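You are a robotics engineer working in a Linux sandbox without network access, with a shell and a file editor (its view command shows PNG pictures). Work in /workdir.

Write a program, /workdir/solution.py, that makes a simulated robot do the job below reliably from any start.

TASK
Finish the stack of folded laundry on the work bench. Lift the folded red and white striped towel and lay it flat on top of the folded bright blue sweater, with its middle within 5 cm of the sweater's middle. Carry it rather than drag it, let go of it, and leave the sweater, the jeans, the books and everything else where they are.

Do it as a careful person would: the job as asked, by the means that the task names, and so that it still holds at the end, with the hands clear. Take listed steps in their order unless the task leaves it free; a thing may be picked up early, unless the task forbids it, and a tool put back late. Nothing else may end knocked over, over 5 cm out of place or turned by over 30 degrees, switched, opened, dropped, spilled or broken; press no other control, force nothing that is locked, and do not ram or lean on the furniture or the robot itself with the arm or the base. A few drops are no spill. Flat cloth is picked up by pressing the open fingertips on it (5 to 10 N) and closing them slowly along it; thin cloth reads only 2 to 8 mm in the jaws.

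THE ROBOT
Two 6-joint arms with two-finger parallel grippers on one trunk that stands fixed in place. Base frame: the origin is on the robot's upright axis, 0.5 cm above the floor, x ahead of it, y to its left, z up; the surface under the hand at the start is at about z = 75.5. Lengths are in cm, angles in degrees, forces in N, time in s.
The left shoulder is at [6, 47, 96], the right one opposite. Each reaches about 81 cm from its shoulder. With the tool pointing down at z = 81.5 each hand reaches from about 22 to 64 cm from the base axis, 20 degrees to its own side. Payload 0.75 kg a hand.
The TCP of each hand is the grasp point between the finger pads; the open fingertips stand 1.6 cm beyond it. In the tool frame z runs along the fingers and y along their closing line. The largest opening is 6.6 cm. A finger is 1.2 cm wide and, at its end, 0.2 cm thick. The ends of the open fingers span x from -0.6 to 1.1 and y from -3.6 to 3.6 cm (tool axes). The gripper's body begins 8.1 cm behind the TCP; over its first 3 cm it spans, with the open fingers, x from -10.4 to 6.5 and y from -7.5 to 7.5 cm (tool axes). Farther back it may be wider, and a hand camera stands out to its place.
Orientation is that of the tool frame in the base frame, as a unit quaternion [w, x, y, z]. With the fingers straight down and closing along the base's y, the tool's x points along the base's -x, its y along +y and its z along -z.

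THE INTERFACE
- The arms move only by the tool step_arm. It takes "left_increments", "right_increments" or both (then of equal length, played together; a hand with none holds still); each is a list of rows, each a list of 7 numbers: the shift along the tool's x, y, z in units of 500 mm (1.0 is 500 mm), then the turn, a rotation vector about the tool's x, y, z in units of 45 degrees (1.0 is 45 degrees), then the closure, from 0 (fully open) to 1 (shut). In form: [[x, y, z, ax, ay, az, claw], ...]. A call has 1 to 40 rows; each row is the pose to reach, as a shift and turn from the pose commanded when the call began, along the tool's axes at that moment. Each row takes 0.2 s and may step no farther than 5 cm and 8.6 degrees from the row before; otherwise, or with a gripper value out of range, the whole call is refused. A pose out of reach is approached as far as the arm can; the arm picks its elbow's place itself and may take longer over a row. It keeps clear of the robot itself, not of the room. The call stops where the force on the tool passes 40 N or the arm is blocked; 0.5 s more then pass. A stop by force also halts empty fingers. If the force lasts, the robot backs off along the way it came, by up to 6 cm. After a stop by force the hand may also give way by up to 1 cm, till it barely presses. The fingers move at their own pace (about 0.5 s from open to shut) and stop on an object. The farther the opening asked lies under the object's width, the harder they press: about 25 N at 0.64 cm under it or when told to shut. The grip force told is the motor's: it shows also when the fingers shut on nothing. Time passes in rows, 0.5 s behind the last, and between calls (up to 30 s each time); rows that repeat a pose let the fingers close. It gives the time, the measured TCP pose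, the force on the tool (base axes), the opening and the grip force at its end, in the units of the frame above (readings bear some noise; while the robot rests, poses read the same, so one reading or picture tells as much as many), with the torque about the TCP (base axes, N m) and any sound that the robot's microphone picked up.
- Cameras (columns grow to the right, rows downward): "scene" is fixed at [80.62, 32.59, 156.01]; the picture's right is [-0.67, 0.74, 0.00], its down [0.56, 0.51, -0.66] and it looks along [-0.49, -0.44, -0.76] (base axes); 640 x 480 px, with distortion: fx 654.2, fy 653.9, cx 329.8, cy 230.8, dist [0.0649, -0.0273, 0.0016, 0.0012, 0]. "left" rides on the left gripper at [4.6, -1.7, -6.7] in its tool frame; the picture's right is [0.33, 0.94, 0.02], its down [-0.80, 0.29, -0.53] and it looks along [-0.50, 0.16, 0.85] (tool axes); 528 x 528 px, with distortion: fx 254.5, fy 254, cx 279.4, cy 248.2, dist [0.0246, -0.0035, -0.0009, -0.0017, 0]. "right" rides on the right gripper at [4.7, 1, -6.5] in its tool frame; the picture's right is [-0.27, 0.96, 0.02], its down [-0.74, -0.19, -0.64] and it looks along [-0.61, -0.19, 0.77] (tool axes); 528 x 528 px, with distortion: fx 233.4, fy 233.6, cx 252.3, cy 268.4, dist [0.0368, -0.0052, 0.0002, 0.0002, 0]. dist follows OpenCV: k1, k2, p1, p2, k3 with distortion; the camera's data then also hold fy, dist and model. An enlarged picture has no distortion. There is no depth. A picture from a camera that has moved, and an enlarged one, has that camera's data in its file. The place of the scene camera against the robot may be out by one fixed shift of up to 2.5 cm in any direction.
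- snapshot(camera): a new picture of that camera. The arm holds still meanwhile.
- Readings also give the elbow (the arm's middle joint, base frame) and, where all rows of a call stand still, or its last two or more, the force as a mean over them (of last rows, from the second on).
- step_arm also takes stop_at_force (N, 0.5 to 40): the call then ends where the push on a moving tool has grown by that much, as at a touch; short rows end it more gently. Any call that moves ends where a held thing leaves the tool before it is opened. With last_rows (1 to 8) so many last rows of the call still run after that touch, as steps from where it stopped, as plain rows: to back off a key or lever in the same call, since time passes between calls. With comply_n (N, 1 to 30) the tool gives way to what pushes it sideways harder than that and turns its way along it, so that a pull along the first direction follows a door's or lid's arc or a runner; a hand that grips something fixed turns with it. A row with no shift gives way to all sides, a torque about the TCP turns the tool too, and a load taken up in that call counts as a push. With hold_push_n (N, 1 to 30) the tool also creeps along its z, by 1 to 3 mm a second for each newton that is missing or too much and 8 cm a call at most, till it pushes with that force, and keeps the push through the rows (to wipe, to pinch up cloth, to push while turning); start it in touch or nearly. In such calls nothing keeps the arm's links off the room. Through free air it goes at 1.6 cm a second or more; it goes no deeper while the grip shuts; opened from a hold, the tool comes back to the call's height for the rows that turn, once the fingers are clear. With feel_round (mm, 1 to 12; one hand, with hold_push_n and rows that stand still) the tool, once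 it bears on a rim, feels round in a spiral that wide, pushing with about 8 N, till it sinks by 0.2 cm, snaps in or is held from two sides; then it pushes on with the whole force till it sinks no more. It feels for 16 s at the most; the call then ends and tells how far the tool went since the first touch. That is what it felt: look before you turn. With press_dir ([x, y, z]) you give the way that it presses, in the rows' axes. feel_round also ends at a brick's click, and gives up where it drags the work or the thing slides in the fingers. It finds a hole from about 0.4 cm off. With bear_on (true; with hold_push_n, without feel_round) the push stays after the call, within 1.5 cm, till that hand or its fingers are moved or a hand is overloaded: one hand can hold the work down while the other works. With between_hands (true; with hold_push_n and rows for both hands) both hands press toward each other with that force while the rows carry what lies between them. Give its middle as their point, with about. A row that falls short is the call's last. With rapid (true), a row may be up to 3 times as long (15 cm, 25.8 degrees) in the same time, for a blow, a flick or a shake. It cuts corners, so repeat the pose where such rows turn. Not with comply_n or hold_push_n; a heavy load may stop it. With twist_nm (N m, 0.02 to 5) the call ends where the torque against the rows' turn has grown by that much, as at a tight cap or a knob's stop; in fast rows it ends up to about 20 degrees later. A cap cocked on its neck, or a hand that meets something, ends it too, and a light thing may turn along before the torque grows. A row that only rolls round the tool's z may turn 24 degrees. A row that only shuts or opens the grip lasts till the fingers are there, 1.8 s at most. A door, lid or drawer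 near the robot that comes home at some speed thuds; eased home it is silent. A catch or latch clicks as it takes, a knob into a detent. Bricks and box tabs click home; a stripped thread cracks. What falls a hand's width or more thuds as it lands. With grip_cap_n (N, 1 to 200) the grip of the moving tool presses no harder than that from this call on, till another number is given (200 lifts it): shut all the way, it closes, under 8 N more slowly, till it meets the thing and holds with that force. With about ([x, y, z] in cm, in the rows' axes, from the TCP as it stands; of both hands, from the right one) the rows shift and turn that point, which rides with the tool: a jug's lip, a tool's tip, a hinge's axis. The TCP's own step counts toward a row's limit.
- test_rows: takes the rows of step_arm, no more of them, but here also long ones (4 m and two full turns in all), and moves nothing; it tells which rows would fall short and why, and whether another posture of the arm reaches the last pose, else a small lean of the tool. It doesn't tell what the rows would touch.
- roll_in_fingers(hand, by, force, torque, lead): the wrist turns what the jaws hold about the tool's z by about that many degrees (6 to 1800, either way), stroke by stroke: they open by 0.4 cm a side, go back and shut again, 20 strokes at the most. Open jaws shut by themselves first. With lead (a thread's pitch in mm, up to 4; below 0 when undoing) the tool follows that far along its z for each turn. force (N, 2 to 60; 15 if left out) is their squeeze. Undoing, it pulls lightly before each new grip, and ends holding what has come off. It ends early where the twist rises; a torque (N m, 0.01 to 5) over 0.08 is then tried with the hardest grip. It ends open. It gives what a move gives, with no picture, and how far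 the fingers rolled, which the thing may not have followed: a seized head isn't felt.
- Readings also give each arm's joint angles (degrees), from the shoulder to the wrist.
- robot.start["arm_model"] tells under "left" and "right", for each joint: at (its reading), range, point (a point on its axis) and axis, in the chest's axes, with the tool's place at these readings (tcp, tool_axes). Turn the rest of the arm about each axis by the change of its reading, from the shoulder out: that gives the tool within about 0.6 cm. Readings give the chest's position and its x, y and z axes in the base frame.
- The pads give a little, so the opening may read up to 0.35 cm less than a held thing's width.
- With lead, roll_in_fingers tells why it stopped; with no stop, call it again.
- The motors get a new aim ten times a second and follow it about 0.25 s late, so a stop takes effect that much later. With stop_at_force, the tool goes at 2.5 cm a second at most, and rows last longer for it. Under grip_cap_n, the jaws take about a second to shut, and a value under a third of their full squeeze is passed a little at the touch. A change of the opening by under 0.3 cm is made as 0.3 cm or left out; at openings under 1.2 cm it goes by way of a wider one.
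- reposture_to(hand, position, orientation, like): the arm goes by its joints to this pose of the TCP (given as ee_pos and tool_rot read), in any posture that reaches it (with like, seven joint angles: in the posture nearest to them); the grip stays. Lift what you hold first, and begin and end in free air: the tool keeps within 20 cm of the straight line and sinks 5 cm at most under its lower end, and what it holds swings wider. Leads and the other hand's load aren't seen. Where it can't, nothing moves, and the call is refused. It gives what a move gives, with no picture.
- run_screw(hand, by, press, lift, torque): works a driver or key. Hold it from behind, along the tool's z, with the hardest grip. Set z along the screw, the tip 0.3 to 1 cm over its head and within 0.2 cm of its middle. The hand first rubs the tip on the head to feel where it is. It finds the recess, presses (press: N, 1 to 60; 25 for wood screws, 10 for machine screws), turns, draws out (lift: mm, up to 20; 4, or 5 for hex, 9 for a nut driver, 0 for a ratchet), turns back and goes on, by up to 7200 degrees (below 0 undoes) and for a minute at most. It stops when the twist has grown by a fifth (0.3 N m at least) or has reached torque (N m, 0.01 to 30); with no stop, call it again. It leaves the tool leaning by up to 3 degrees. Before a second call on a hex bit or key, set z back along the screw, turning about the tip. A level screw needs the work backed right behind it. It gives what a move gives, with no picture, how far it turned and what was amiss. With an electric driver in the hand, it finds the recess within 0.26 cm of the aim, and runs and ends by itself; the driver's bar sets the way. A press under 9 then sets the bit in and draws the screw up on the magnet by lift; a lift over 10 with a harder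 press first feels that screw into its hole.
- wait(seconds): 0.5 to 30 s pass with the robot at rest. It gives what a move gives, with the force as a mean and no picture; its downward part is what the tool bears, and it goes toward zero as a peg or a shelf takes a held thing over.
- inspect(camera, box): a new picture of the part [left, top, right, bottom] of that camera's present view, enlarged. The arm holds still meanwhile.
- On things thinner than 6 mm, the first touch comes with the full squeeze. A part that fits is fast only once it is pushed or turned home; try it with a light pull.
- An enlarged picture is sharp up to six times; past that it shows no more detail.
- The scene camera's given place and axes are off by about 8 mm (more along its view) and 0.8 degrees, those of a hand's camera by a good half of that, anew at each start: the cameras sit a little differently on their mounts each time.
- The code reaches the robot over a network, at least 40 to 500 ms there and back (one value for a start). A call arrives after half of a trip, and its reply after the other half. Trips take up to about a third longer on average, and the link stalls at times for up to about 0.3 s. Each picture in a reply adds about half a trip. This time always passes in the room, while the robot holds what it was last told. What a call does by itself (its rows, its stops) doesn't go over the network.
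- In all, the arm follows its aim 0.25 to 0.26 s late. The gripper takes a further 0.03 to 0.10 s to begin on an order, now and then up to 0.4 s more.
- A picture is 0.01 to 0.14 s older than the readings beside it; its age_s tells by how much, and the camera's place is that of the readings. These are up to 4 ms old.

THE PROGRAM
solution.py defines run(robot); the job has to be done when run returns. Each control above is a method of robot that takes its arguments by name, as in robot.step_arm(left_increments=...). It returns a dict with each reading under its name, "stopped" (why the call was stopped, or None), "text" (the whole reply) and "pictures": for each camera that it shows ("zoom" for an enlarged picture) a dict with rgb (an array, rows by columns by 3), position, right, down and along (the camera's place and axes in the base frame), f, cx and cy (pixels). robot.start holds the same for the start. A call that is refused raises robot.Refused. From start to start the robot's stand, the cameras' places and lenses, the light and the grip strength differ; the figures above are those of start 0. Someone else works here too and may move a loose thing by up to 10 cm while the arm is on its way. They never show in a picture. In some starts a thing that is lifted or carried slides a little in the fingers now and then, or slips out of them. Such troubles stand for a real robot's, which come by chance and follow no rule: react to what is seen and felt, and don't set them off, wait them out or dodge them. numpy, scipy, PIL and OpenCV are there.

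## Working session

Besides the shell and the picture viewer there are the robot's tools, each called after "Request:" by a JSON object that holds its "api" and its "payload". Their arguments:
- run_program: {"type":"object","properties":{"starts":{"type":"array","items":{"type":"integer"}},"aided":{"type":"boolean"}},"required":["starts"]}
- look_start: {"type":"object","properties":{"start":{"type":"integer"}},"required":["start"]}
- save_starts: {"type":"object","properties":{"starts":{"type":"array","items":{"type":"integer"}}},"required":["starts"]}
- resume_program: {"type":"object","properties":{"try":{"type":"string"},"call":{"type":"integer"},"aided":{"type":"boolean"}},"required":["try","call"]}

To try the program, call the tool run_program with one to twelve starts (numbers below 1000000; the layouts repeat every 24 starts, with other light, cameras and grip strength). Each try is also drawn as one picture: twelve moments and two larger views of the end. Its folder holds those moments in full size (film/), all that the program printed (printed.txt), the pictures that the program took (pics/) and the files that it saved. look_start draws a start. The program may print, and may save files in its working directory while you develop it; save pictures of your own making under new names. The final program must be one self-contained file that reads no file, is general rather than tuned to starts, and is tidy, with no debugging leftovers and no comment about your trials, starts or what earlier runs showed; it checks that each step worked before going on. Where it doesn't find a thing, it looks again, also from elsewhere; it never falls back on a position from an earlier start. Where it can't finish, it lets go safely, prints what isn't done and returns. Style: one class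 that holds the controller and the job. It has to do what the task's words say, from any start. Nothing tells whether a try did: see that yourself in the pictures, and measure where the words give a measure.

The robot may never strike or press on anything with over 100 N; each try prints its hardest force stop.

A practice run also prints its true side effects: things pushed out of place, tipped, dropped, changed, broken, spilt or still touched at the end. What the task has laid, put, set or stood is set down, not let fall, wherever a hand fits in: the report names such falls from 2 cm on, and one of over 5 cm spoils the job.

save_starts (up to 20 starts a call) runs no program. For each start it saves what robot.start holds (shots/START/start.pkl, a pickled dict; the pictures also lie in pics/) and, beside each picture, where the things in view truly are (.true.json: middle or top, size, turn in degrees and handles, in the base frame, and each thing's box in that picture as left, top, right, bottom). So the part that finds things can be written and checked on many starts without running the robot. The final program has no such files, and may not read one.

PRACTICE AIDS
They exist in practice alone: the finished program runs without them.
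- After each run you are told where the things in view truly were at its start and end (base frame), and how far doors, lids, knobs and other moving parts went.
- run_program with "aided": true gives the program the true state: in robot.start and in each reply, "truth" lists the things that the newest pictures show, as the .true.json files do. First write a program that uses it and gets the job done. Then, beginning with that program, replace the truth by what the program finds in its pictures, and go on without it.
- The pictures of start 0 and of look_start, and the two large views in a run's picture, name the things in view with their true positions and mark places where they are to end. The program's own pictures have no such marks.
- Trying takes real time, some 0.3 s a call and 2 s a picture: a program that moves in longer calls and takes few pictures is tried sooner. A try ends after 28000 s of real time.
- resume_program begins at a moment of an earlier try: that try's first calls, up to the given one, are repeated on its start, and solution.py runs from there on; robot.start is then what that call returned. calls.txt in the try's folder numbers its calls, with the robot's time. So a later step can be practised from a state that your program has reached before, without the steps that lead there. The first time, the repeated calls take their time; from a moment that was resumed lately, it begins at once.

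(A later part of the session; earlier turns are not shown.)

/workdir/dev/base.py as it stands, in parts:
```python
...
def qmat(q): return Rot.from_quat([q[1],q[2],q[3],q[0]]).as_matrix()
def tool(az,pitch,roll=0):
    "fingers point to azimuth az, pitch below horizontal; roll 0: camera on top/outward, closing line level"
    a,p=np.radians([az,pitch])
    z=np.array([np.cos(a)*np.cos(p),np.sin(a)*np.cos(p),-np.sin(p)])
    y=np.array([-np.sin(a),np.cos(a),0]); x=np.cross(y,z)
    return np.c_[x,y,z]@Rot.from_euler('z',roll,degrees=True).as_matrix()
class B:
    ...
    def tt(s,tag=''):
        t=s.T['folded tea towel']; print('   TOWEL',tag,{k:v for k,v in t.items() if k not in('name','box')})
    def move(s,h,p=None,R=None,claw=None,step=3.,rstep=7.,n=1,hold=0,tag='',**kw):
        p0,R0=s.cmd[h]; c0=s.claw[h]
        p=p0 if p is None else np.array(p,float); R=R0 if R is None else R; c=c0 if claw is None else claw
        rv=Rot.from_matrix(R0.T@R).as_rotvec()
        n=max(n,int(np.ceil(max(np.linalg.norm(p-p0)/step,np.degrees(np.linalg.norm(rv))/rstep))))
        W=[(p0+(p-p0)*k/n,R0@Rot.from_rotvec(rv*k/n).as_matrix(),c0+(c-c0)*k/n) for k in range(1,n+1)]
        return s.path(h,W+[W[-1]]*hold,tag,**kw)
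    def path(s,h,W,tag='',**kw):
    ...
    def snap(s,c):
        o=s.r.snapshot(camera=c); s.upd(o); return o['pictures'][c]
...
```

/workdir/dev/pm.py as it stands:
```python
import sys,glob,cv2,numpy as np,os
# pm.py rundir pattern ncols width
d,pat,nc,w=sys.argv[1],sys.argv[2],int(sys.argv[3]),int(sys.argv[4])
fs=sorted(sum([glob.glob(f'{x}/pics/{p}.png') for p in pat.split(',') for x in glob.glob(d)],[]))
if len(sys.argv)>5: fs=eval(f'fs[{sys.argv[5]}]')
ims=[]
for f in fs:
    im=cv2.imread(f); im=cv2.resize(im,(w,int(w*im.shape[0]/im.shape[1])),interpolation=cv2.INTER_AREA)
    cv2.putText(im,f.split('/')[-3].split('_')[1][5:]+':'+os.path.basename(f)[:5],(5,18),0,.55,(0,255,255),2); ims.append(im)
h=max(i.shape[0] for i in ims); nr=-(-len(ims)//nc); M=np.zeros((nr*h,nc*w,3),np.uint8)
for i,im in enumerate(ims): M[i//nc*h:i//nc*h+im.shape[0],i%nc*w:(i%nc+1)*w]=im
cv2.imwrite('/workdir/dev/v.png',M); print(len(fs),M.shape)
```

Request:
{"api": "run_program", "payload": {"starts": [0], "aided": true}}

```text
start 0: the program ran to its end; ended at 51 s after 22 calls; force stops 0; side effects: none; picture: runs/005_start0/film.png
truly, at the start (base frame, cm): folded tea towel middle [51.7, -17.1, 88.4], turned -6.0 degrees; folded sweater middle [51.4, 11.4, 81.5], turned -92.0 degrees; book middle [51.0, -17.6, 86.0], turned 168.0 degrees; book middle [51.0, -17.6, 83.0], turned -12.0 degrees; folded jeans middle [51.2, 7.4, 77.1], turned -92.0 degrees; book middle [51.0, -17.6, 80.0], turned 168.0 degrees; book middle [51.0, -17.6, 77.0], turned -12.0 degrees; recipe card middle [33.5, -47.7, 75.6], turned -90.0 degrees; cassette middle [59.9, -39.1, 76.0], turned -80.0 degrees; recipe card middle [45.3, -50.2, 75.6], turned -90.0 degrees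; rubber stamp middle [70.8, -12.2, 79.4], turned -36.0 degrees
truly, at the end (base frame, cm): folded tea towel middle [49.1, -12.1, 88.3], turned -7.0 degrees; folded sweater middle [51.4, 11.4, 81.5], turned -92.0 degrees; book middle [51.0, -17.3, 86.0], turned 168.0 degrees; book middle [51.0, -17.4, 83.0], turned -12.0 degrees; book middle [51.0, -17.5, 80.0], turned 168.0 degrees; book middle [51.0, -17.6, 77.0], turned -12.0 degrees; folded jeans middle [51.2, 7.4, 77.1], turned -92.0 degrees; rubber stamp middle [70.8, -12.2, 79.4], turned -36.0 degrees; cassette middle [59.9, -39.1, 76.0], turned -80.0 degrees; disc player play key middle [69.9, -38.9, 79.6], slid to -0.0 (shut 0.0, open 0.2); disc player open catch middle [72.4, -39.5, 80.2], slid to -0.0 (shut 0.0, open 0.6); disc player skip key middle [69.8, -41.8, 79.6], slid to -0.0 (shut 0.0, open 0.2); disc player middle [78.6, -35.7, 78.1], turned -92.0 degrees; disc player lid middle [80.4, -35.8, 80.8], turned to 0.1 degrees (shut 0.0, open 100.0); recipe card middle [45.3, -50.2, 75.6], turned -90.0 degrees; recipe card middle [33.5, -47.7, 75.6], turned -90.0 degrees
truly, parts that move: left bench drawer slides from 0 (shut) to 320 (open) mm: 0 at the start, 0 to 0 on the way, 0 at the end; disc player play key slides from 0 (shut) to 2 (open) mm: -0 at the start, -0 to -0 on the way, -0 at the end; disc player open catch slides from 0 (shut) to 6 (open) mm: -0 at the start, -0 to -0 on the way, -0 at the end; disc player skip key slides from 0 (shut) to 2 (open) mm: -0 at the start, -0 to -0 on the way, -0 at the end; disc player lid turns from 0 (shut) to 100 (open) degrees: 0.1 at the start, 0.1 to 0.1 on the way, 0.1 at the end
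 [ 51.04 -17.48  92.95] err [-0.52  0.06 -2.15] rerr [-0.25  0.57  0.24] F [-17.2, -10.8, -6.1] w 0.0 g 18.5 q [32.2, 39.3, 0.0, 55.6, 2.8, 84.2, 31.7] 
   TOWEL  {'centre': [52.0, -14.1, 88.3], 'size': [16.0, 16.6, 1.7], 'yaw': -6.0, 'tilt': 0, 'foot_top_z': [87.5, 89.2]}
above      t=18.1 r pos [ 50.52 -17.4   93.57] err [-0.48  0.1  -1.43] rerr [0.59 0.12 0.11] F [-22.9, -17.2, -5.9] w 6.55 g 0.0 q [34.3, 40.4, 0.0, 52.3, -1.9, 88.7, 34.3] 
down       t=19.5 r pos [ 50.61 -17.21  90.37] err [-0.39  0.29 -0.63] rerr [ 0.82 -0.57  0.13] F [7.5, 5.1, 12.4] w 6.55 g 0.1 q [34.5, 41.2, 0.0, 57.0, -2.1, 82.6, 34.7] 
press      t=22.2 r pos [ 50.67 -17.16  90.25] err [-0.33  0.34 -0.75] rerr [ 0.94 -0.92 -0.21] F [6.5, 4.4, 11.8] w 6.58 g 0.2 q [34.6, 41.1, 0.0, 57.4, -2.2, 82.0, 35.1] 
close      t=29.3 r pos [ 50.92 -17.35  90.26] err [ 0.25 -0.19  0.01] rerr [ 1.05 -1.61 -0.19] F [7.7, 2.5, 14.1] w 0.0 g 20.1 q [34.4, 40.8, 0.0, 58.0, -2.6, 81.1, 35.0] 
   TOWEL  {'centre': [52.4, -12.0, 88.1], 'size': [16.0, 16.6, 1.7], 'yaw': -6.0, 'tilt': 0, 'foot_top_z': [87.3, 89.0]}
lift       t=31.2 r pos [ 50.35 -17.39  93.4 ] err [-0.57 -0.04 -1.86] rerr [-0.32  0.34 -0.12] F [-18.7, -13.1, -6.8] w 0.0 g 19.5 q [34.7, 40.8, 0.0, 52.1, -2.5, 89.3, 34.8] 
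   TOWEL  {'centre': [52.1, -12.0, 88.3], 'size': [16.0, 16.6, 1.7], 'yaw': -6.0, 'tilt': 0, 'foot_top_z': [87.5, 89.2]}
above      t=34.7 r pos [ 50.41 -17.29  92.19] err [-0.59  0.21 -2.81] rerr [-0.81  1.46  0.65] F [21.9, 14.2, 2.7] w 6.6 g 0.1 q [33.7, 40.8, 0.0, 54.4, 0.1, 86.5, 123.0] 
down       t=36.2 r pos [ 50.7  -17.22  90.38] err [-0.3   0.28 -0.62] rerr [ 0.16 -0.49 -0.  ] F [14.7, 10.5, 15.3] w 6.53 g 0.1 q [33.7, 40.2, 0.0, 58.9, -0.1, 80.4, 123.6] 
press      t=38.9 r pos [ 50.86 -17.21  90.35] err [-0.14  0.29 -0.65] rerr [ 0.89 -1.05 -0.  ] F [8.7, 7.1, 13.1] w 6.55 g 0.0 q [33.5, 39.7, 0.0, 59.8, 0.2, 79.0, 123.5] 
close      t=48.4 r pos [ 51.31 -17.35  90.23] err [ 0.45 -0.14 -0.12] rerr [ 1.38 -2.19 -0.24] F [8.2, 2.9, 15.5] w 0.0 g 19.2 q [33.2, 39.5, 0.0, 60.4, 0.0, 77.4, 123.4] 
   TOWEL  {'centre': [49.7, -11.9, 88.1], 'size': [16.0, 16.6, 1.7], 'yaw': -7.0, 'tilt': 0, 'foot_top_z': [87.2, 89.0]}
lift       t=50.3 r pos [ 50.48 -17.67  92.46] err [-0.83 -0.32 -2.77] rerr [-0.32  0.81 -0.16] F [-15.0, -10.7, -6.8] w 0.0 g 19.6 q [33.4, 39.6, 0.0, 55.9, 0.2, 85.3, 123.5] 
   TOWEL  {'centre': [49.1, -12.1, 88.3], 'size': [16.0, 16.6, 1.7], 'yaw': -7.0, 'tilt': 0, 'foot_top_z': [87.5, 89.2]}
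```

```bash
cd /workdir; grep -E 'TOWEL|close' $(ls -d runs/* | tail -1)/printed.txt | cut -c1-140; python dev/pm.py $(ls -d runs/* | tail -1) '*right,*left' 3 400 2:
```

```text
   TOWEL  {'centre': [51.7, -17.1, 88.4], 'size': [16.0, 16.6, 1.7], 'yaw': -6.0, 'tilt': 0, 'foot_top_z': [87.5, 89.2]}
close      t=15.1 r pos [ 51.56 -17.54  90.1 ] err [ 0.36 -0.36 -0.36] rerr [ 0.9  -1.37 -0.27] F [14.5, 6.6, 20.8] w 0.0 g 18.6 q [31.9, 39
   TOWEL  {'centre': [52.3, -14.0, 88.1], 'size': [16.0, 16.6, 1.7], 'yaw': -6.0, 'tilt': 0, 'foot_top_z': [87.2, 89.0]}
   TOWEL  {'centre': [52.0, -14.1, 88.3], 'size': [16.0, 16.6, 1.7], 'yaw': -6.0, 'tilt': 0, 'foot_top_z': [87.5, 89.2]}
close      t=29.3 r pos [ 50.92 -17.35  90.26] err [ 0.25 -0.19  0.01] rerr [ 1.05 -1.61 -0.19] F [7.7, 2.5, 14.1] w 0.0 g 20.1 q [34.4, 40.
   TOWEL  {'centre': [52.4, -12.0, 88.1], 'size': [16.0, 16.6, 1.7], 'yaw': -6.0, 'tilt': 0, 'foot_top_z': [87.3, 89.0]}
   TOWEL  {'centre': [52.1, -12.0, 88.3], 'size': [16.0, 16.6, 1.7], 'yaw': -6.0, 'tilt': 0, 'foot_top_z': [87.5, 89.2]}
close      t=48.4 r pos [ 51.31 -17.35  90.23] err [ 0.45 -0.14 -0.12] rerr [ 1.38 -2.19 -0.24] F [8.2, 2.9, 15.5] w 0.0 g 19.2 q [33.2, 39.
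   TOWEL  {'centre': [49.7, -11.9, 88.1], 'size': [16.0, 16.6, 1.7], 'yaw': -7.0, 'tilt': 0, 'foot_top_z': [87.2, 89.0]}
   TOWEL  {'centre': [49.1, -12.1, 88.3], 'size': [16.0, 16.6, 1.7], 'yaw': -7.0, 'tilt': 0, 'foot_top_z': [87.5, 89.2]}
6 (800, 1200, 3)
```

View /workdir/dev/v.png

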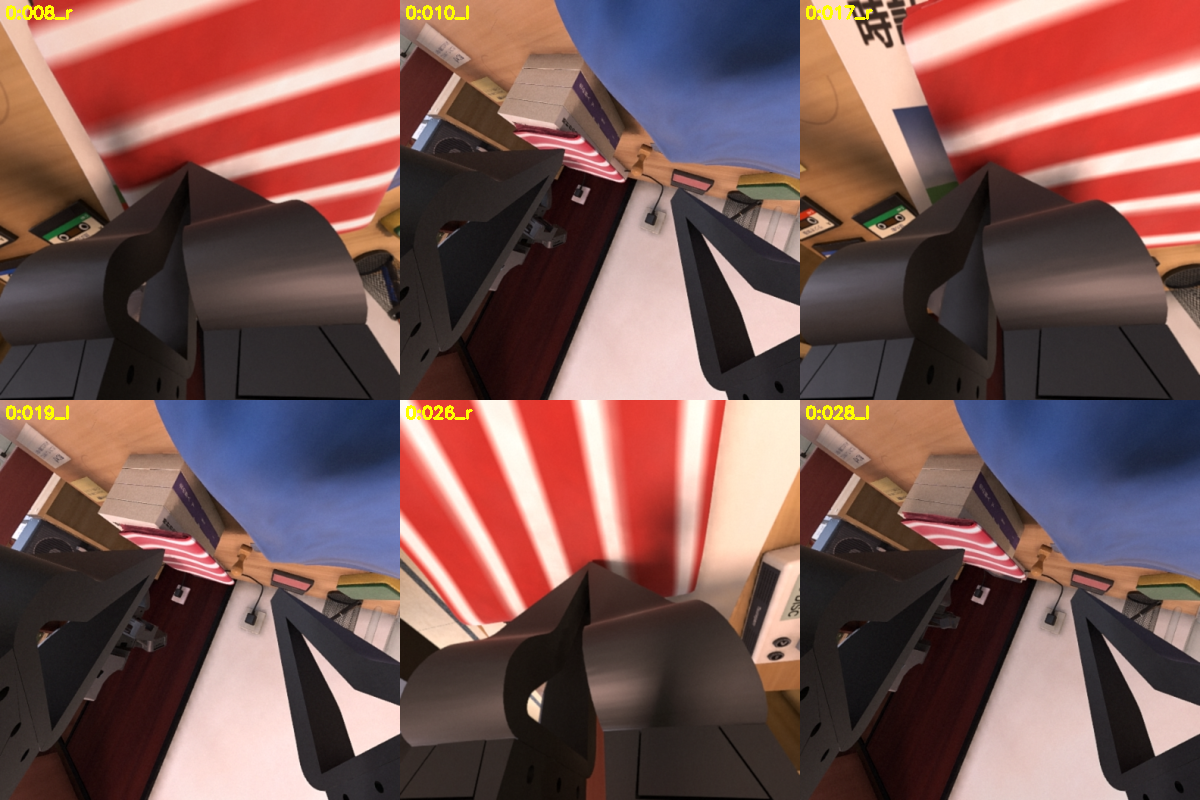

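```bash
cd /workdir; cat > dev/kin.py <<'E'
import pickle,numpy as np,sys
sys.path.insert(0,'/workdir/dev')
from base import *
def fk(m,q):
    R=np.eye(3); t=np.zeros(3); pts=[]
    for a,p,q0,qi in zip(m['axis'],m['point'],m['at'],q):
        a=np.array(a);p=np.array(p)
        pts.append(R@p+t)
        Ri=Rot.from_rotvec(a*np.radians(qi-q0)).as_matrix()
        t=t+R@(p-Ri@p); R=R@Ri
    return R@np.array(m['tcp'])+t, R@np.array(m['tool_axes']).T, np.array(pts)
if __name__=='__main__':
  for s in [0,12,36,2]:
    d=pickle.load(open(f'shots/{s}/start.pkl','rb'))
    for h in ['left','right']:
        m=d['arm_model'][h]
        p,R,pts=fk(m,[0]*7); print(s,h,m['at'],p,R.ravel(),pts[3:].ravel())
  for s in range(40):
    d=pickle.load(open(f'shots/{s}/start.pkl','rb'))
    h='left'; R=qmat(d[h+'_tool_rot']); c=d['pictures'][h]
    print(s,d['left_joint angles'],d['left_width'],R.T@(c['position']-d[h+'_ee_pos']),R.T@c['along'],c['f'],c['rgb'].shape[:2],d['pictures']['scene']['f'])
E
python dev/kin.py
```

```text
0 left [53.03, 22.48, 0.0, 71.88, 0.0, 86.57, 52.94] [11.93 47.   79.98] [ 1.  0. -0. -0.  1. -0.  0. -0.  1.] [11.96 47.   30.   11.94 47.   49.99 11.94 47.   60.   11.94 46.99 70.48]
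0 right [40.85, 8.67, 0.0, 83.73, -0.05, 88.39, 40.88] [ 11.95 -47.    79.97] [ 1. -0. -0.  0.  1.  0.  0. -0.  1.] [ 11.95 -47.    30.    11.96 -47.    50.    11.96 -47.01  60.    11.96 -47.    70.47]
12 left [6.26, -21.83, 0.0, 99.44, -0.05, 102.98, 6.13] [11.94 47.01 79.97] [ 1.  0. -0. -0.  1.  0.  0. -0.  1.] [11.95 47.   30.   11.95 47.   50.   11.95 47.   60.   11.94 47.   70.47]
12 right [0.07, -3.93, 0.0, 99.18, 0.01, 85.3, 0.21] [ 11.94 -47.    79.99] [ 1. -0. -0.  0.  1.  0.  0. -0.  1.] [ 11.95 -47.    30.    11.95 -47.    50.01  11.94 -47.    60.01  11.94 -47.    70.49]
36 left [-71.51, 0.71, 0.0, 86.31, 0.01, 94.03, -71.46] [11.93 47.   79.97] [ 1.  0. -0. -0.  1.  0.  0. -0.  1.] [11.96 47.   30.   11.94 47.   49.99 11.94 47.   59.99 11.94 47.   70.48]
36 right [0.07, -3.93, 0.0, 99.18, 0.01, 85.3, 0.21] [ 11.95 -47.    79.97] [ 1. -0. -0.  0.  1. -0.  0.  0.  1.] [ 11.96 -47.    30.    11.96 -47.    50.    11.97 -47.    60.    11.97 -47.    70.47]
2 left [41.75, 12.22, 0.01, 81.0, 0.01, 87.46, 41.78] [11.95 47.   79.98] [ 1.  0. -0. -0.  1. -0.  0.  0.  1.] [11.95 47.   30.   11.96 47.   50.   11.95 47.   60.01 11.96 47.   70.48]
2 right [-52.43, 0.56, 0.0, 90.3, 0.07, 89.92, -52.45] [ 11.95 -47.    79.99] [ 1. -0. -0.  0.  1.  0.  0. -0.  1.] [ 11.95 -47.    30.    11.95 -47.    50.    11.95 -47.    60.    11.96 -47.    70.48]
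0 [53.0, 22.5, 0.0, 71.9, 0.0, 86.6, 52.9] 6.6 [ 4.56 -1.65 -6.77] [-0.5   0.16  0.85] 254.5 (528, 528) 654.2
1 [50.4, 8.7, 0.0, 82.2, 0.0, 89.9, 50.3] 6.59 [ 5.41 -1.85 -6.92] [-0.53  0.09  0.84] 289.6 (528, 528) 654.2
2 [41.7, 12.2, 0.0, 81.0, 0.0, 87.5, 41.8] 6.6 [ 5.02 -1.77 -6.5 ] [-0.59  0.15  0.79] 271.9 (528, 528) 538.6
3 [59.6, 7.8, 0.0, 75.9, 0.1, 97.0, 59.5] 6.59 [ 5.09 -1.15 -6.68] [-0.6   0.16  0.79] 278.4 (528, 528) 630.2
4 [50.6, 10.3, 0.0, 84.0, 0.0, 86.3, 50.6] 6.6 [ 4.83 -1.5  -6.51] [-0.56  0.1   0.82] 225.5 (528, 528) 621.0
5 [30.5, -4.2, 0.0, 81.3, -0.1, 103.7, 30.3] 6.6 [ 5.46 -1.31 -7.08] [-0.66  0.11  0.75] 246.5 (528, 528) 674.0
6 [9.9, 0.9, 0.0, 95.9, 0.0, 83.9, 9.9] 6.59 [ 4.85 -1.88 -6.75] [-0.55  0.1   0.83] 241.7 (528, 528) 674.0
7 [52.8, 21.3, 0.0, 71.1, 0.0, 88.4, 52.7] 6.6 [ 5.05 -0.95 -6.61] [-0.56  0.12  0.82] 251.6 (528, 528) 647.7
8 [52.1, 17.6, 0.0, 76.7, 0.0, 86.5, 51.9] 6.6 [ 5.68 -1.43 -7.1 ] [-0.59  0.14  0.8 ] 257.7 (528, 528) 654.2
9 [50.5, 9.1, 0.0, 78.4, -0.1, 93.1, 50.5] 6.6 [ 4.9  -1.83 -6.67] [-0.55  0.2   0.81] 250.8 (528, 528) 587.5
10 [49.7, 4.7, 0.0, 72.9, 0.0, 103.0, 49.5] 6.59 [ 5.17 -1.28 -6.62] [-0.52  0.16  0.84] 260.4 (528, 528) 647.7
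11 [60.9, 20.7, 0.0, 59.7, 0.0, 100.4, 60.8] 6.6 [ 5.27 -1.35 -7.02] [-0.64  0.15  0.76] 275.4 (528, 528) 647.7
12 [6.3, -21.8, 0.0, 99.4, 0.0, 103.0, 6.1] 6.59 [ 4.69 -1.78 -6.76] [-0.53  0.09  0.84] 260.5 (528, 528) 438.0
13 [39.8, 4.8, 0.0, 80.4, 0.0, 95.6, 39.7] 6.59 [ 4.89 -1.76 -6.98] [-0.57  0.13  0.81] 314.0 (528, 528) 543.7
14 [39.6, 3.4, 0.0, 89.5, 0.0, 88.0, 39.5] 6.6 [ 4.9  -0.59 -6.93] [-0.49  0.2   0.85] 236.6 (528, 528) 495.4
15 [39.2, 1.9, 0.0, 86.0, -0.1, 92.9, 39.0] 6.61 [ 5.34 -1.15 -6.71] [-0.56  0.12  0.82] 292.1 (528, 528) 647.7
16 [42.2, 14.3, 0.0, 81.7, 0.0, 84.8, 42.1] 6.59 [ 5.44 -0.94 -6.9 ] [-0.54  0.2   0.82] 284.5 (528, 528) 641.3
17 [41.0, 9.1, 0.0, 83.7, 0.0, 88.2, 40.9] 6.6 [ 5.17 -1.08 -6.58] [-0.56  0.11  0.82] 250.0 (528, 528) 653.8
18 [59.9, 12.0, 0.0, 70.1, 0.0, 98.7, 59.8] 6.6 [ 4.85 -0.63 -6.66] [-0.54  0.19  0.82] 266.0 (528, 528) 674.0
19 [50.5, 9.5, 0.0, 76.1, 0.0, 95.2, 50.4] 6.6 [ 5.56 -1.88 -7.08] [-0.57  0.21  0.79] 245.6 (528, 528) 667.4
20 [49.9, 6.7, 0.0, 73.7, 0.0, 100.3, 49.9] 6.59 [ 4.88 -1.18 -6.78] [-0.54  0.12  0.84] 253.9 (528, 528) 610.3
21 [40.0, 5.0, 0.0, 85.9, 0.0, 89.8, 39.9] 6.6 [ 4.77 -1.9  -6.68] [-0.54  0.14  0.83] 248.3 (528, 528) 553.4
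22 [42.6, 15.6, 0.0, 82.7, -0.1, 82.6, 42.5] 6.59 [ 4.71 -1.65 -6.74] [-0.51  0.17  0.84] 261.2 (528, 528) 654.2
23 [50.9, 11.1, 0.0, 79.0, 0.0, 90.6, 50.8] 6.59 [ 5.13 -1.54 -6.81] [-0.53  0.1   0.84] 242.9 (528, 528) 647.7
24 [60.6, 18.6, 0.0, 62.6, 0.0, 99.6, 60.5] 6.59 [ 4.86 -1.16 -6.88] [-0.62  0.16  0.77] 281.6 (528, 528) 660.8
25 [50.5, 9.5, 0.0, 77.3, 0.0, 94.0, 50.4] 6.59 [ 4.32 -1.62 -6.46] [-0.62  0.12  0.78] 234.3 (528, 528) 635.0
26 [50.5, 9.5, 0.0, 76.5, 0.0, 94.8, 50.4] 6.59 [ 4.61 -0.52 -6.67] [-0.56  0.21  0.8 ] 266.6 (528, 528) 633.9
27 [41.7, 11.9, 0.0, 84.6, 0.0, 84.1, 41.6] 6.6 [ 5.11 -1.72 -6.49] [-0.61  0.11  0.78] 280.3 (528, 528) 635.0
28 [41.1, 9.9, 0.0, 88.4, -0.1, 82.3, 41.1] 6.59 [ 5.41 -1.88 -6.96] [-0.58  0.1   0.81] 236.4 (528, 528) 644.1
29 [14.7, 10.0, 0.0, 80.2, -0.1, 90.6, 14.4] 6.59 [ 5.27 -1.43 -6.74] [-0.51  0.12  0.85] 267.7 (528, 528) 555.9
30 [0.9, -13.7, 0.0, 111.0, 0.0, 83.3, 0.8] 6.6 [ 4.53 -1.4  -6.69] [-0.59  0.18  0.79] 236.3 (528, 528) 501.6
31 [61.3, 23.9, 0.0, 55.6, 0.0, 101.3, 61.3] 6.6 [ 4.3  -1.57 -6.52] [-0.57  0.14  0.81] 274.2 (528, 528) 660.8
32 [51.4, 14.2, 0.0, 81.7, 0.0, 85.0, 51.2] 6.61 [ 4.69 -0.81 -6.59] [-0.59  0.11  0.8 ] 270.4 (528, 528) 510.4
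33 [33.9, 7.6, 0.0, 88.6, -0.1, 84.6, 33.8] 6.61 [ 5.04 -1.93 -6.83] [-0.54  0.08  0.84] 287.8 (528, 528) 607.4
34 [49.7, 4.4, 0.0, 78.0, 0.0, 98.2, 49.6] 6.59 [ 5.33 -1.41 -7.05] [-0.55  0.17  0.81] 242.3 (528, 528) 645.0
35 [52.0, 17.6, 0.0, 69.9, 0.0, 93.3, 51.9] 6.61 [ 4.78 -1.42 -6.7 ] [-0.54  0.15  0.82] 225.7 (528, 528) 647.7
36 [-71.5, 0.7, 0.0, 86.3, 0.0, 94.0, -71.5] 6.59 [ 4.82 -1.39 -6.87] [-0.62  0.1   0.78] 280.3 (528, 528) 641.3
37 [49.6, 3.6, 0.0, 81.6, 0.0, 95.6, 49.5] 6.59 [ 5.21 -1.26 -7.  ] [-0.51  0.13  0.85] 280.7 (528, 528) 641.3
38 [49.2, 0.0, 0.0, 80.7, 0.0, 100.2, 49.1] 6.59 [ 5.15 -1.74 -6.81] [-0.63  0.2   0.75] 234.9 (528, 528) 409.3
39 [41.4, 11.0, 0.0, 82.5, 0.0, 87.1, 41.4] 6.6 [ 5.09 -1.22 -6.69] [-0.55  0.21  0.81] 252.2 (528, 528) 552.1
```

```bash
cd /workdir; cat > dev/e2.py <<'E'
def run(robot):
    b=B(robot); b.tt(); T=b.T['folded tea towel']; c=np.array(T['centre']); S=b.T['folded sweater']; sc=np.array(S['centre']); top=S['foot_top_z'][1]
    h='left'
    b.move('right',[27,-3,88],tool(20,50),tag='watch')
    edge=c+[0,7.4,0]
    R=tool(-90,18,-90); z=R[:,2]
    g=edge+[0,-0.9,0]-1.6*z
    b.move(h,g+[0,14,14],tool(-90,40,-90),tag='look'); b.snap('left')
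    b.move(h,g+[0,8,8],R,hold=1,tag='pre'); b.snap('left'); b.snap('right')
    b.move(h,g+[0,5,3],R,claw=.45,step=1,hold=1,tag='pre'); b.snap('left')
    b.move(h,g+[0,2.5,0.5],R,step=1,hold=1,tag='pre'); b.snap('left'); b.snap('right')
    b.move(h,g,R,step=.5,hold=1,tag='in'); b.snap('left'); b.snap('right'); b.tt()
    b.move(h,claw=1,n=5,hold=2,tag='close'); b.snap('left'); b.snap('right'); b.tt()
    b.move(h,g+[0,0,4],tool(-90,5,-90),step=.5,tag='lift'); b.snap('left'); b.snap('right'); b.tt()
    b.move(h,g+[0,0,7],tool(-90,0,-90),step=.5,tag='lift'); b.snap('left'); b.snap('right'); b.tt()
    p=np.r_[sc[:2]+[0,8],g[2]+7]
    b.move(h,p,step=1.5,tag='carry'); b.snap('left'); b.snap('scene'); b.tt()
    b.move('right',[22,12,86],tool(45,50),tag='watch')
    for zz in [5.5,4.5,3.5,2.5]:
        b.move(h,[p[0],p[1],top+zz],tool(-90,8,-90),step=.7,tag='lower'); b.snap('left'); b.snap('right'); b.tt()
    b.move(h,[p[0],p[1],top+3],tool(-90,20,-90),claw=.5,n=6,tag='open'); b.snap('left'); b.snap('right'); b.tt()
    b.move(h,[p[0],p[1]+5,top+4],step=.7,tag='out'); b.snap('left'); b.snap('right'); b.tt()
    b.move(h,[p[0],p[1]+8,top+14],tag='out'); b.snap('scene'); b.tt()
E
cat dev/base.py dev/e2.py > solution.py
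```

```text
(no output)
```

Request:
{"api": "run_program", "payload": {"starts": [13], "aided": true}}

```text
start 13: the program ran to its end; ended at 51 s after 47 calls; force stops 0; side effects: none; picture: runs/006_start13/film.png
truly, at the start (base frame, cm): folded tea towel middle [46.5, -10.2, 88.6], turned -92.0 degrees; folded sweater middle [47.2, 16.7, 81.8], turned -92.0 degrees; book middle [46.5, -10.2, 86.4], turned -2.0 degrees; book middle [46.5, -10.2, 83.4], turned -2.0 degrees; book middle [46.5, -10.2, 80.4], turned -2.0 degrees; book middle [46.5, -10.2, 77.4], turned -2.0 degrees; folded jeans middle [47.1, 12.7, 77.4], turned -92.0 degrees; recipe card middle [29.3, -36.2, 76.0], turned -105.0 degrees; cassette middle [49.9, -33.1, 76.3], turned -96.0 degrees; recipe card middle [37.8, -38.5, 76.0], turned -107.0 degrees; right bench drawer middle [43.2, -17.7, 64.4], slid to 0.0 (shut 0.0, open 32.0); rubber stamp middle [66.6, -14.7, 79.8], turned -123.0 degrees
truly, at the end (base frame, cm): folded tea towel middle [46.1, 16.3, 86.0], turned -95.0 degrees; folded sweater middle [47.3, 17.9, 81.5], turned -92.0 degrees; folded jeans middle [47.1, 12.7, 77.4], turned -92.0 degrees; book middle [46.5, -10.3, 86.4], turned -2.0 degrees; book middle [46.5, -10.3, 83.4], turned -2.0 degrees; book middle [46.5, -10.2, 80.4], turned -2.0 degrees; book middle [46.5, -10.2, 77.4], turned -2.0 degrees; sponge middle [74.9, 20.4, 77.5]; handkerchief middle [41.6, 63.8, 75.9], its own corners [[29.4, 76.6, 75.9], [29.0, 51.8, 76.0], [53.7, 51.2, 75.9], [54.3, 75.8, 76.1]], 100% lying open; measuring jug middle [83.9, 34.3, 83.1], turned -91.0 degrees; pen middle [85.5, 17.1, 82.6], turned -129.0 degrees
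truly, parts that move: right bench drawer slides from 0 (shut) to 320 (open) mm: 0 at the start, 0 to 0 on the way, 0 at the end; disc player play key slides from 0 (shut) to 2 (open) mm: -0 at the start, -0 to -0 on the way, -0 at the end; disc player open catch slides from 0 (shut) to 6 (open) mm: -0 at the start, -0 to -0 on the way, -0 at the end; disc player skip key slides from 0 (shut) to 2 (open) mm: -0 at the start, -0 to -0 on the way, -0 at the end
[47.33 24.38 95.04] err [ 0.13 -0.32 -1.05] rerr [-0.16  1.7  -0.08] F [15.7, -2.0, -9.1] w 0.97 g 24.4 q [3.7, 33.9, 0.0, 104.8, 92.7, 87.7, -47.2] 
   TOWEL  {'centre': [46.2, 15.1, 94.1], 'size': [14.8, 15.3, 1.5], 'yaw': -94.0, 'tilt': 2, 'foot_top_z': [92.9, 95.2]}
watch      t=32.8 r pos [22.38 11.67 86.2 ] err [ 0.38 -0.33  0.2 ] rerr [-0.26 -0.58 -0.39] F [-2.3, -13.7, 3.1] w 6.59 g 0.1 q [81.9, 39.5, 0.0, 78.2, -42.0, 36.5, 65.9] 
lower      t=35.5 l pos [47.22 24.69 90.93] err [ 0.02 -0.01  0.53] rerr [-0.46  0.08  0.09] F [-3.5, 0.3, 3.7] w 0.95 g 24.7 q [3.5, 35.8, 0.0, 105.1, 88.0, 82.0, -50.5] 
   TOWEL  {'centre': [46.2, 15.5, 89.0], 'size': [14.8, 15.3, 1.5], 'yaw': -94.0, 'tilt': 7, 'foot_top_z': [87.2, 90.7]}
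lower      t=37.5 l pos [47.1  24.69 89.82] err [-0.1  -0.01  0.42] rerr [-0.3   0.09 -0.08] F [-6.9, 2.0, 3.8] w 0.95 g 24.8 q [3.5, 37.2, 0.0, 105.1, 87.9, 81.9, -51.9] 
   TOWEL  {'centre': [46.0, 15.6, 87.9], 'size': [14.8, 15.3, 1.5], 'yaw': -95.0, 'tilt': 7, 'foot_top_z': [86.2, 89.7]}
lower      t=39.5 l pos [46.95 24.67 88.76] err [-0.25 -0.03  0.36] rerr [-0.13  0.5  -0.13] F [-13.5, 1.6, 5.8] w 0.95 g 24.8 q [3.5, 38.7, 0.0, 105.1, 88.0, 81.8, -53.0] 
   TOWEL  {'centre': [45.8, 15.6, 86.9], 'size': [14.8, 15.3, 1.5], 'yaw': -95.0, 'tilt': 7, 'foot_top_z': [85.0, 88.7]}
lower      t=41.5 l pos [47.03 24.66 87.89] err [-0.17 -0.04  0.49] rerr [-0.3  -0.23 -0.26] F [-14.7, 2.1, 7.1] w 0.95 g 24.8 q [3.5, 40.1, 0.0, 104.7, 88.2, 81.8, -54.8] 
   TOWEL  {'centre': [45.9, 15.5, 86.1], 'size': [14.8, 15.3, 1.5], 'yaw': -95.0, 'tilt': 7, 'foot_top_z': [84.4, 87.7]}
open       t=44.4 l pos [47.08 24.11 88.05] err [-0.12 -0.59  0.15] rerr [-1.77  0.53 -0.65] F [3.9, -3.3, 0.0] w 3.21 g 0.0 q [5.4, 34.9, 0.0, 104.7, 81.3, 73.2, -47.0] 
   TOWEL  {'centre': [46.0, 15.6, 85.8], 'size': [14.8, 15.3, 1.5], 'yaw': -95.0, 'tilt': 3, 'foot_top_z': [84.7, 86.9]}
out        t=47.5 l pos [47.23 29.46 88.08] err [ 0.03 -0.24 -0.82] rerr [-0.37  1.08 -0.06] F [14.1, -2.0, -8.0] w 3.33 g 0.1 q [-1.8, 34.2, 0.0, 104.9, 75.3, 76.8, -46.7] 
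   TOWEL  {'centre': [46.1, 16.3, 86.0], 'size': [14.8, 15.3, 1.5], 'yaw': -95.0, 'tilt': 4, 'foot_top_z': [84.7, 87.4]}
out        t=50.0 l pos [47.11 32.57 97.7 ] err [-0.09 -0.13 -1.2 ] rerr [-0.78  1.97  0.02] F [-2.9, -2.5, -8.4] w 3.33 g 0.2 q [-6.1, 22.5, 0.0, 102.4, 70.4, 84.5, -33.1] 
   TOWEL  {'centre': [46.1, 16.3, 86.0], 'size': [14.8, 15.3, 1.5], 'yaw': -95.0, 'tilt': 4, 'foot_top_z': [84.7, 87.4]}
```

```bash
cd /workdir; head -22 $(ls -d runs/* | tail -1)/printed.txt | cut -c1-220; python dev/pm.py $(ls -d runs/* | tail -1) '*right' 4 380 1:
```

```text
   TOWEL  {'centre': [46.5, -10.2, 88.6], 'size': [14.8, 15.3, 1.5], 'yaw': -92.0, 'tilt': 0, 'foot_top_z': [87.9, 89.4]}
watch      t=2.1 r pos [27.25 -2.9  88.91] err [0.25 0.1  0.91] rerr [ 0.88 -0.06 -0.82] F [0.1, 2.7, 4.8] w 6.59 g 0.1 q [77.1, 21.3, 0.0, 104.9, -53.2, 42.7, 95.1] 
look       t=4.6 l pos [ 46.24  11.97 103.2 ] err [-0.26  0.15  0.11] rerr [ 0.31  0.21 -0.35] F [-5.9, 2.8, 1.8] w 6.59 g 0.0 q [26.1, 19.5, 0.0, 82.4, 50.6, 62.9, 7.8] 
pre        t=6.8 l pos [46.8   5.91 97.68] err [0.3  0.09 0.59] rerr [-0.02 -0.69  0.22] F [3.7, -1.6, 5.0] w 6.59 g 0.2 q [28.5, 30.4, 0.0, 89.7, 87.6, 56.4, -25.4] 
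pre        t=9.8 l pos [46.38  3.1  92.24] err [-0.12  0.28  0.15] rerr [ 0.55  0.19 -0.13] F [-13.9, 9.9, 3.9] w 3.61 g 0.0 q [31.7, 37.9, 0.0, 87.6, 92.1, 54.1, -30.8] 
pre        t=11.9 l pos [46.61  0.71 90.17] err [0.11 0.39 0.58] rerr [0.23 0.13 0.19] F [-14.4, 14.2, 8.8] w 3.61 g 0.1 q [34.0, 42.6, 0.0, 83.5, 94.4, 52.2, -31.8] 
in         t=14.9 l pos [47.28 -1.46 90.27] err [0.78 0.72 1.18] rerr [-0.34 -0.31  0.94] F [-14.7, 16.7, 11.4] w 3.61 g 0.0 q [35.7, 45.1, 0.0, 78.4, 94.5, 50.1, -29.6] 
   TOWEL  {'centre': [46.5, -10.2, 88.6], 'size': [14.8, 15.3, 1.5], 'yaw': -92.0, 'tilt': 0, 'foot_top_z': [87.9, 89.4]}
close      t=18.6 l pos [47.36 -1.54 90.31] err [0.86 0.64 1.22] rerr [-0.5  -0.02  1.15] F [-10.3, 15.7, 10.9] w 1.12 g 29.9 q [35.7, 45.2, 0.0, 78.3, 95.0, 50.0, -29.6] 
   TOWEL  {'centre': [46.5, -10.3, 89.1], 'size': [14.8, 15.3, 1.5], 'yaw': -92.0, 'tilt': 3, 'foot_top_z': [87.8, 90.3]}
lift       t=21.8 l pos [46.54 -2.35 93.21] err [ 0.04 -0.17  0.12] rerr [ 0.59 -0.65  0.13] F [5.6, -5.8, 2.9] w 0.95 g 24.8 q [36.0, 45.9, 0.0, 79.7, 108.1, 57.7, -39.6] 
   TOWEL  {'centre': [45.1, -11.5, 91.6], 'size': [14.8, 15.3, 1.5], 'yaw': -94.0, 'tilt': 5, 'foot_top_z': [90.0, 93.1]}
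lift       t=24.6 l pos [46.46 -2.31 94.68] err [-0.04 -0.13 -1.41] rerr [ 1.3   0.89 -0.24] F [3.6, -4.3, -2.5] w 0.97 g 24.7 q [35.9, 45.9, 0.0, 79.8, 111.5, 60.9, -40.0] 
   TOWEL  {'centre': [45.0, -11.6, 93.5], 'size': [14.8, 15.3, 1.5], 'yaw': -94.0, 'tilt': 1, 'foot_top_z': [92.6, 94.3]}
carry      t=29.8 l pos [47.33 24.38 95.04] err [ 0.13 -0.32 -1.05] rerr [-0.16  1.7  -0.08] F [15.7, -2.0, -9.1] w 0.97 g 24.4 q [3.7, 33.9, 0.0, 104.8, 92.7, 87.7, -47.2] 
   TOWEL  {'centre': [46.2, 15.1, 94.1], 'size': [14.8, 15.3, 1.5], 'yaw': -94.0, 'tilt': 2, 'foot_top_z': [92.9, 95.2]}
watch      t=32.8 r pos [22.38 11.67 86.2 ] err [ 0.38 -0.33  0.2 ] rerr [-0.26 -0.58 -0.39] F [-2.3, -13.7, 3.1] w 6.59 g 0.1 q [81.9, 39.5, 0.0, 78.2, -42.0, 36.5, 65.9] 
lower      t=35.5 l pos [47.22 24.69 90.93] err [ 0.02 -0.01  0.53] rerr [-0.46  0.08  0.09] F [-3.5, 0.3, 3.7] w 0.95 g 24.7 q [3.5, 35.8, 0.0, 105.1, 88.0, 82.0, -50.5] 
   TOWEL  {'centre': [46.2, 15.5, 89.0], 'size': [14.8, 15.3, 1.5], 'yaw': -94.0, 'tilt': 7, 'foot_top_z': [87.2, 90.7]}
lower      t=37.5 l pos [47.1  24.69 89.82] err [-0.1  -0.01  0.42] rerr [-0.3   0.09 -0.08] F [-6.9, 2.0, 3.8] w 0.95 g 24.8 q [3.5, 37.2, 0.0, 105.1, 87.9, 81.9, -51.9] 
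   TOWEL  {'centre': [46.0, 15.6, 87.9], 'size': [14.8, 15.3, 1.5], 'yaw': -95.0, 'tilt': 7, 'foot_top_z': [86.2, 89.7]}
lower      t=39.5 l pos [46.95 24.67 88.76] err [-0.25 -0.03  0.36] rerr [-0.13  0.5  -0.13] F [-13.5, 1.6, 5.8] w 0.95 g 24.8 q [3.5, 38.7, 0.0, 105.1, 88.0, 81.8, -53.0] 
12 (1140, 1520, 3)
```

View /workdir/dev/v.png

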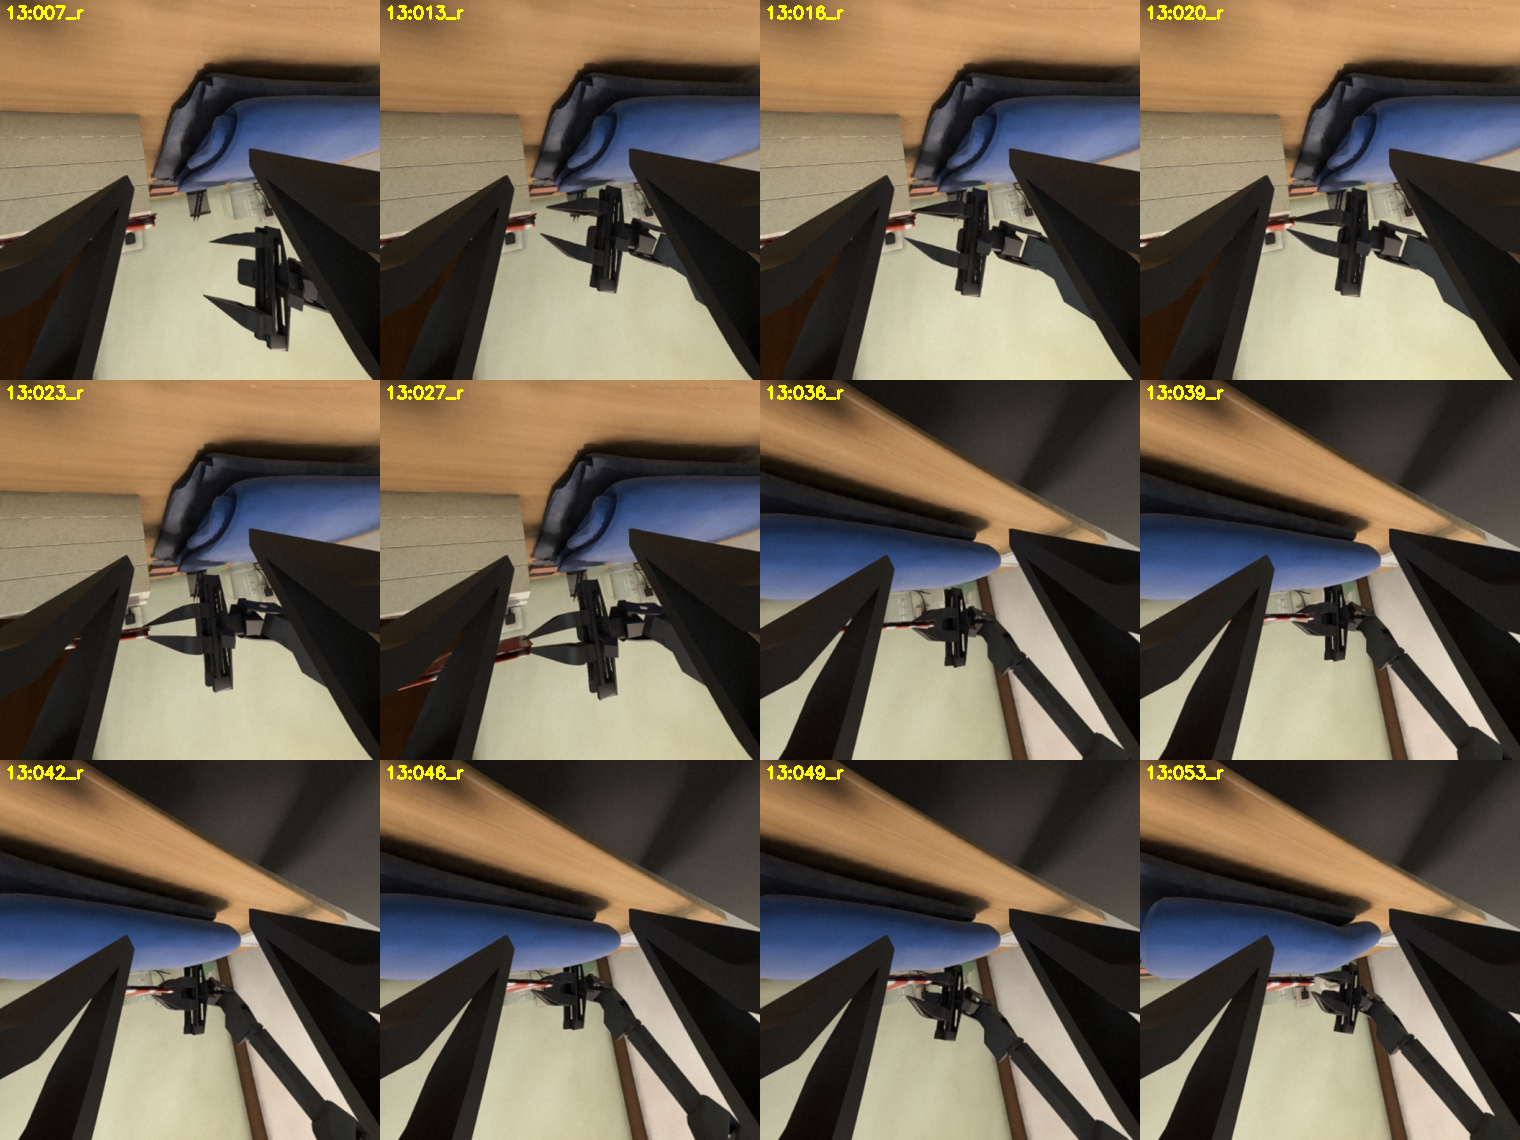

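View /workdir/runs/006_start13/film.png

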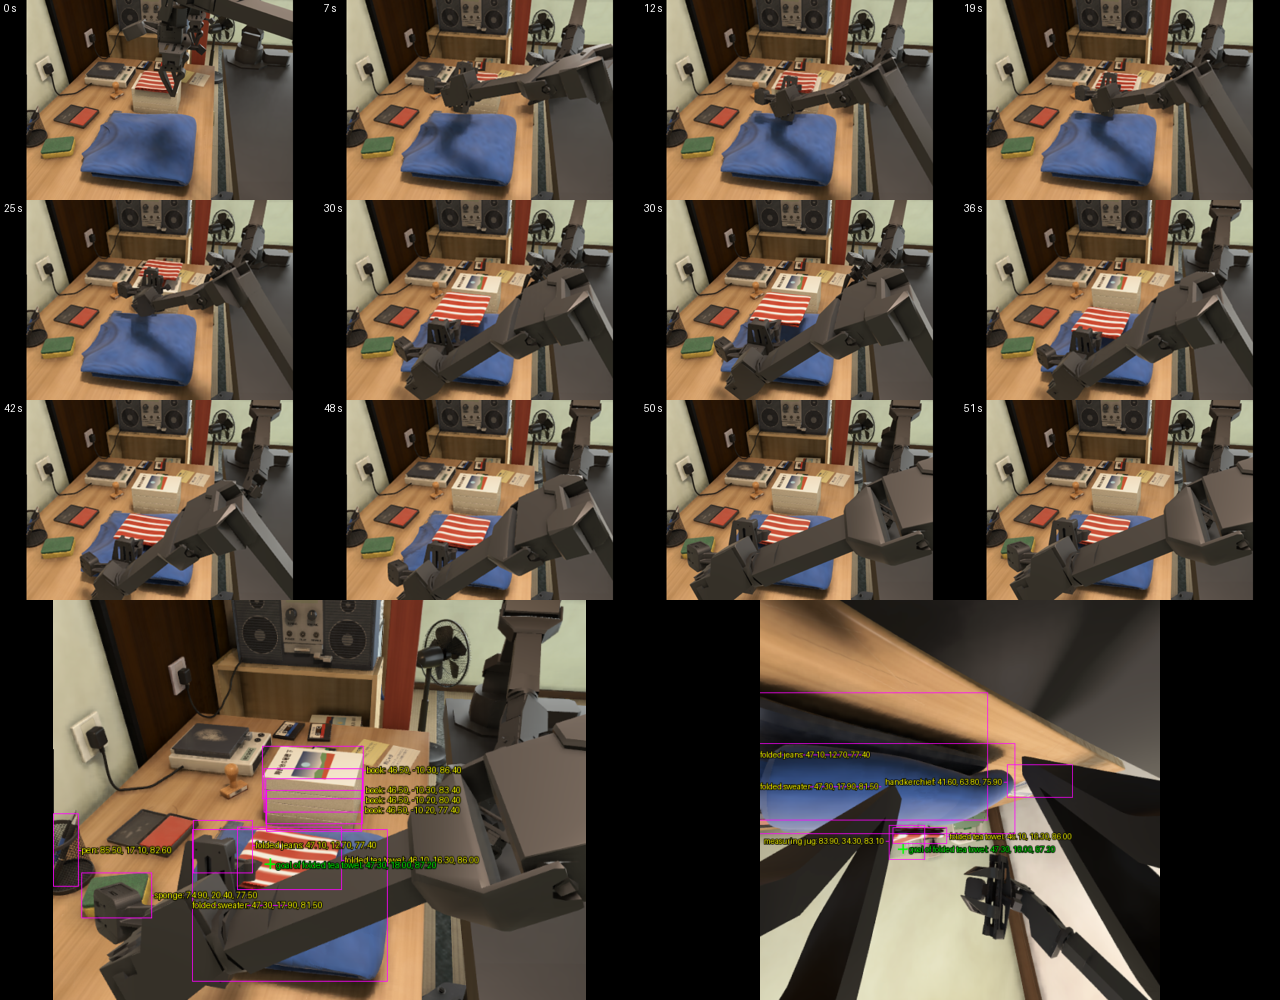

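```bash
cd /workdir; python dev/pm.py $(ls -d runs/* | tail -1) '*left' 5 310 1:
```

```text
15 (930, 1550, 3)
```

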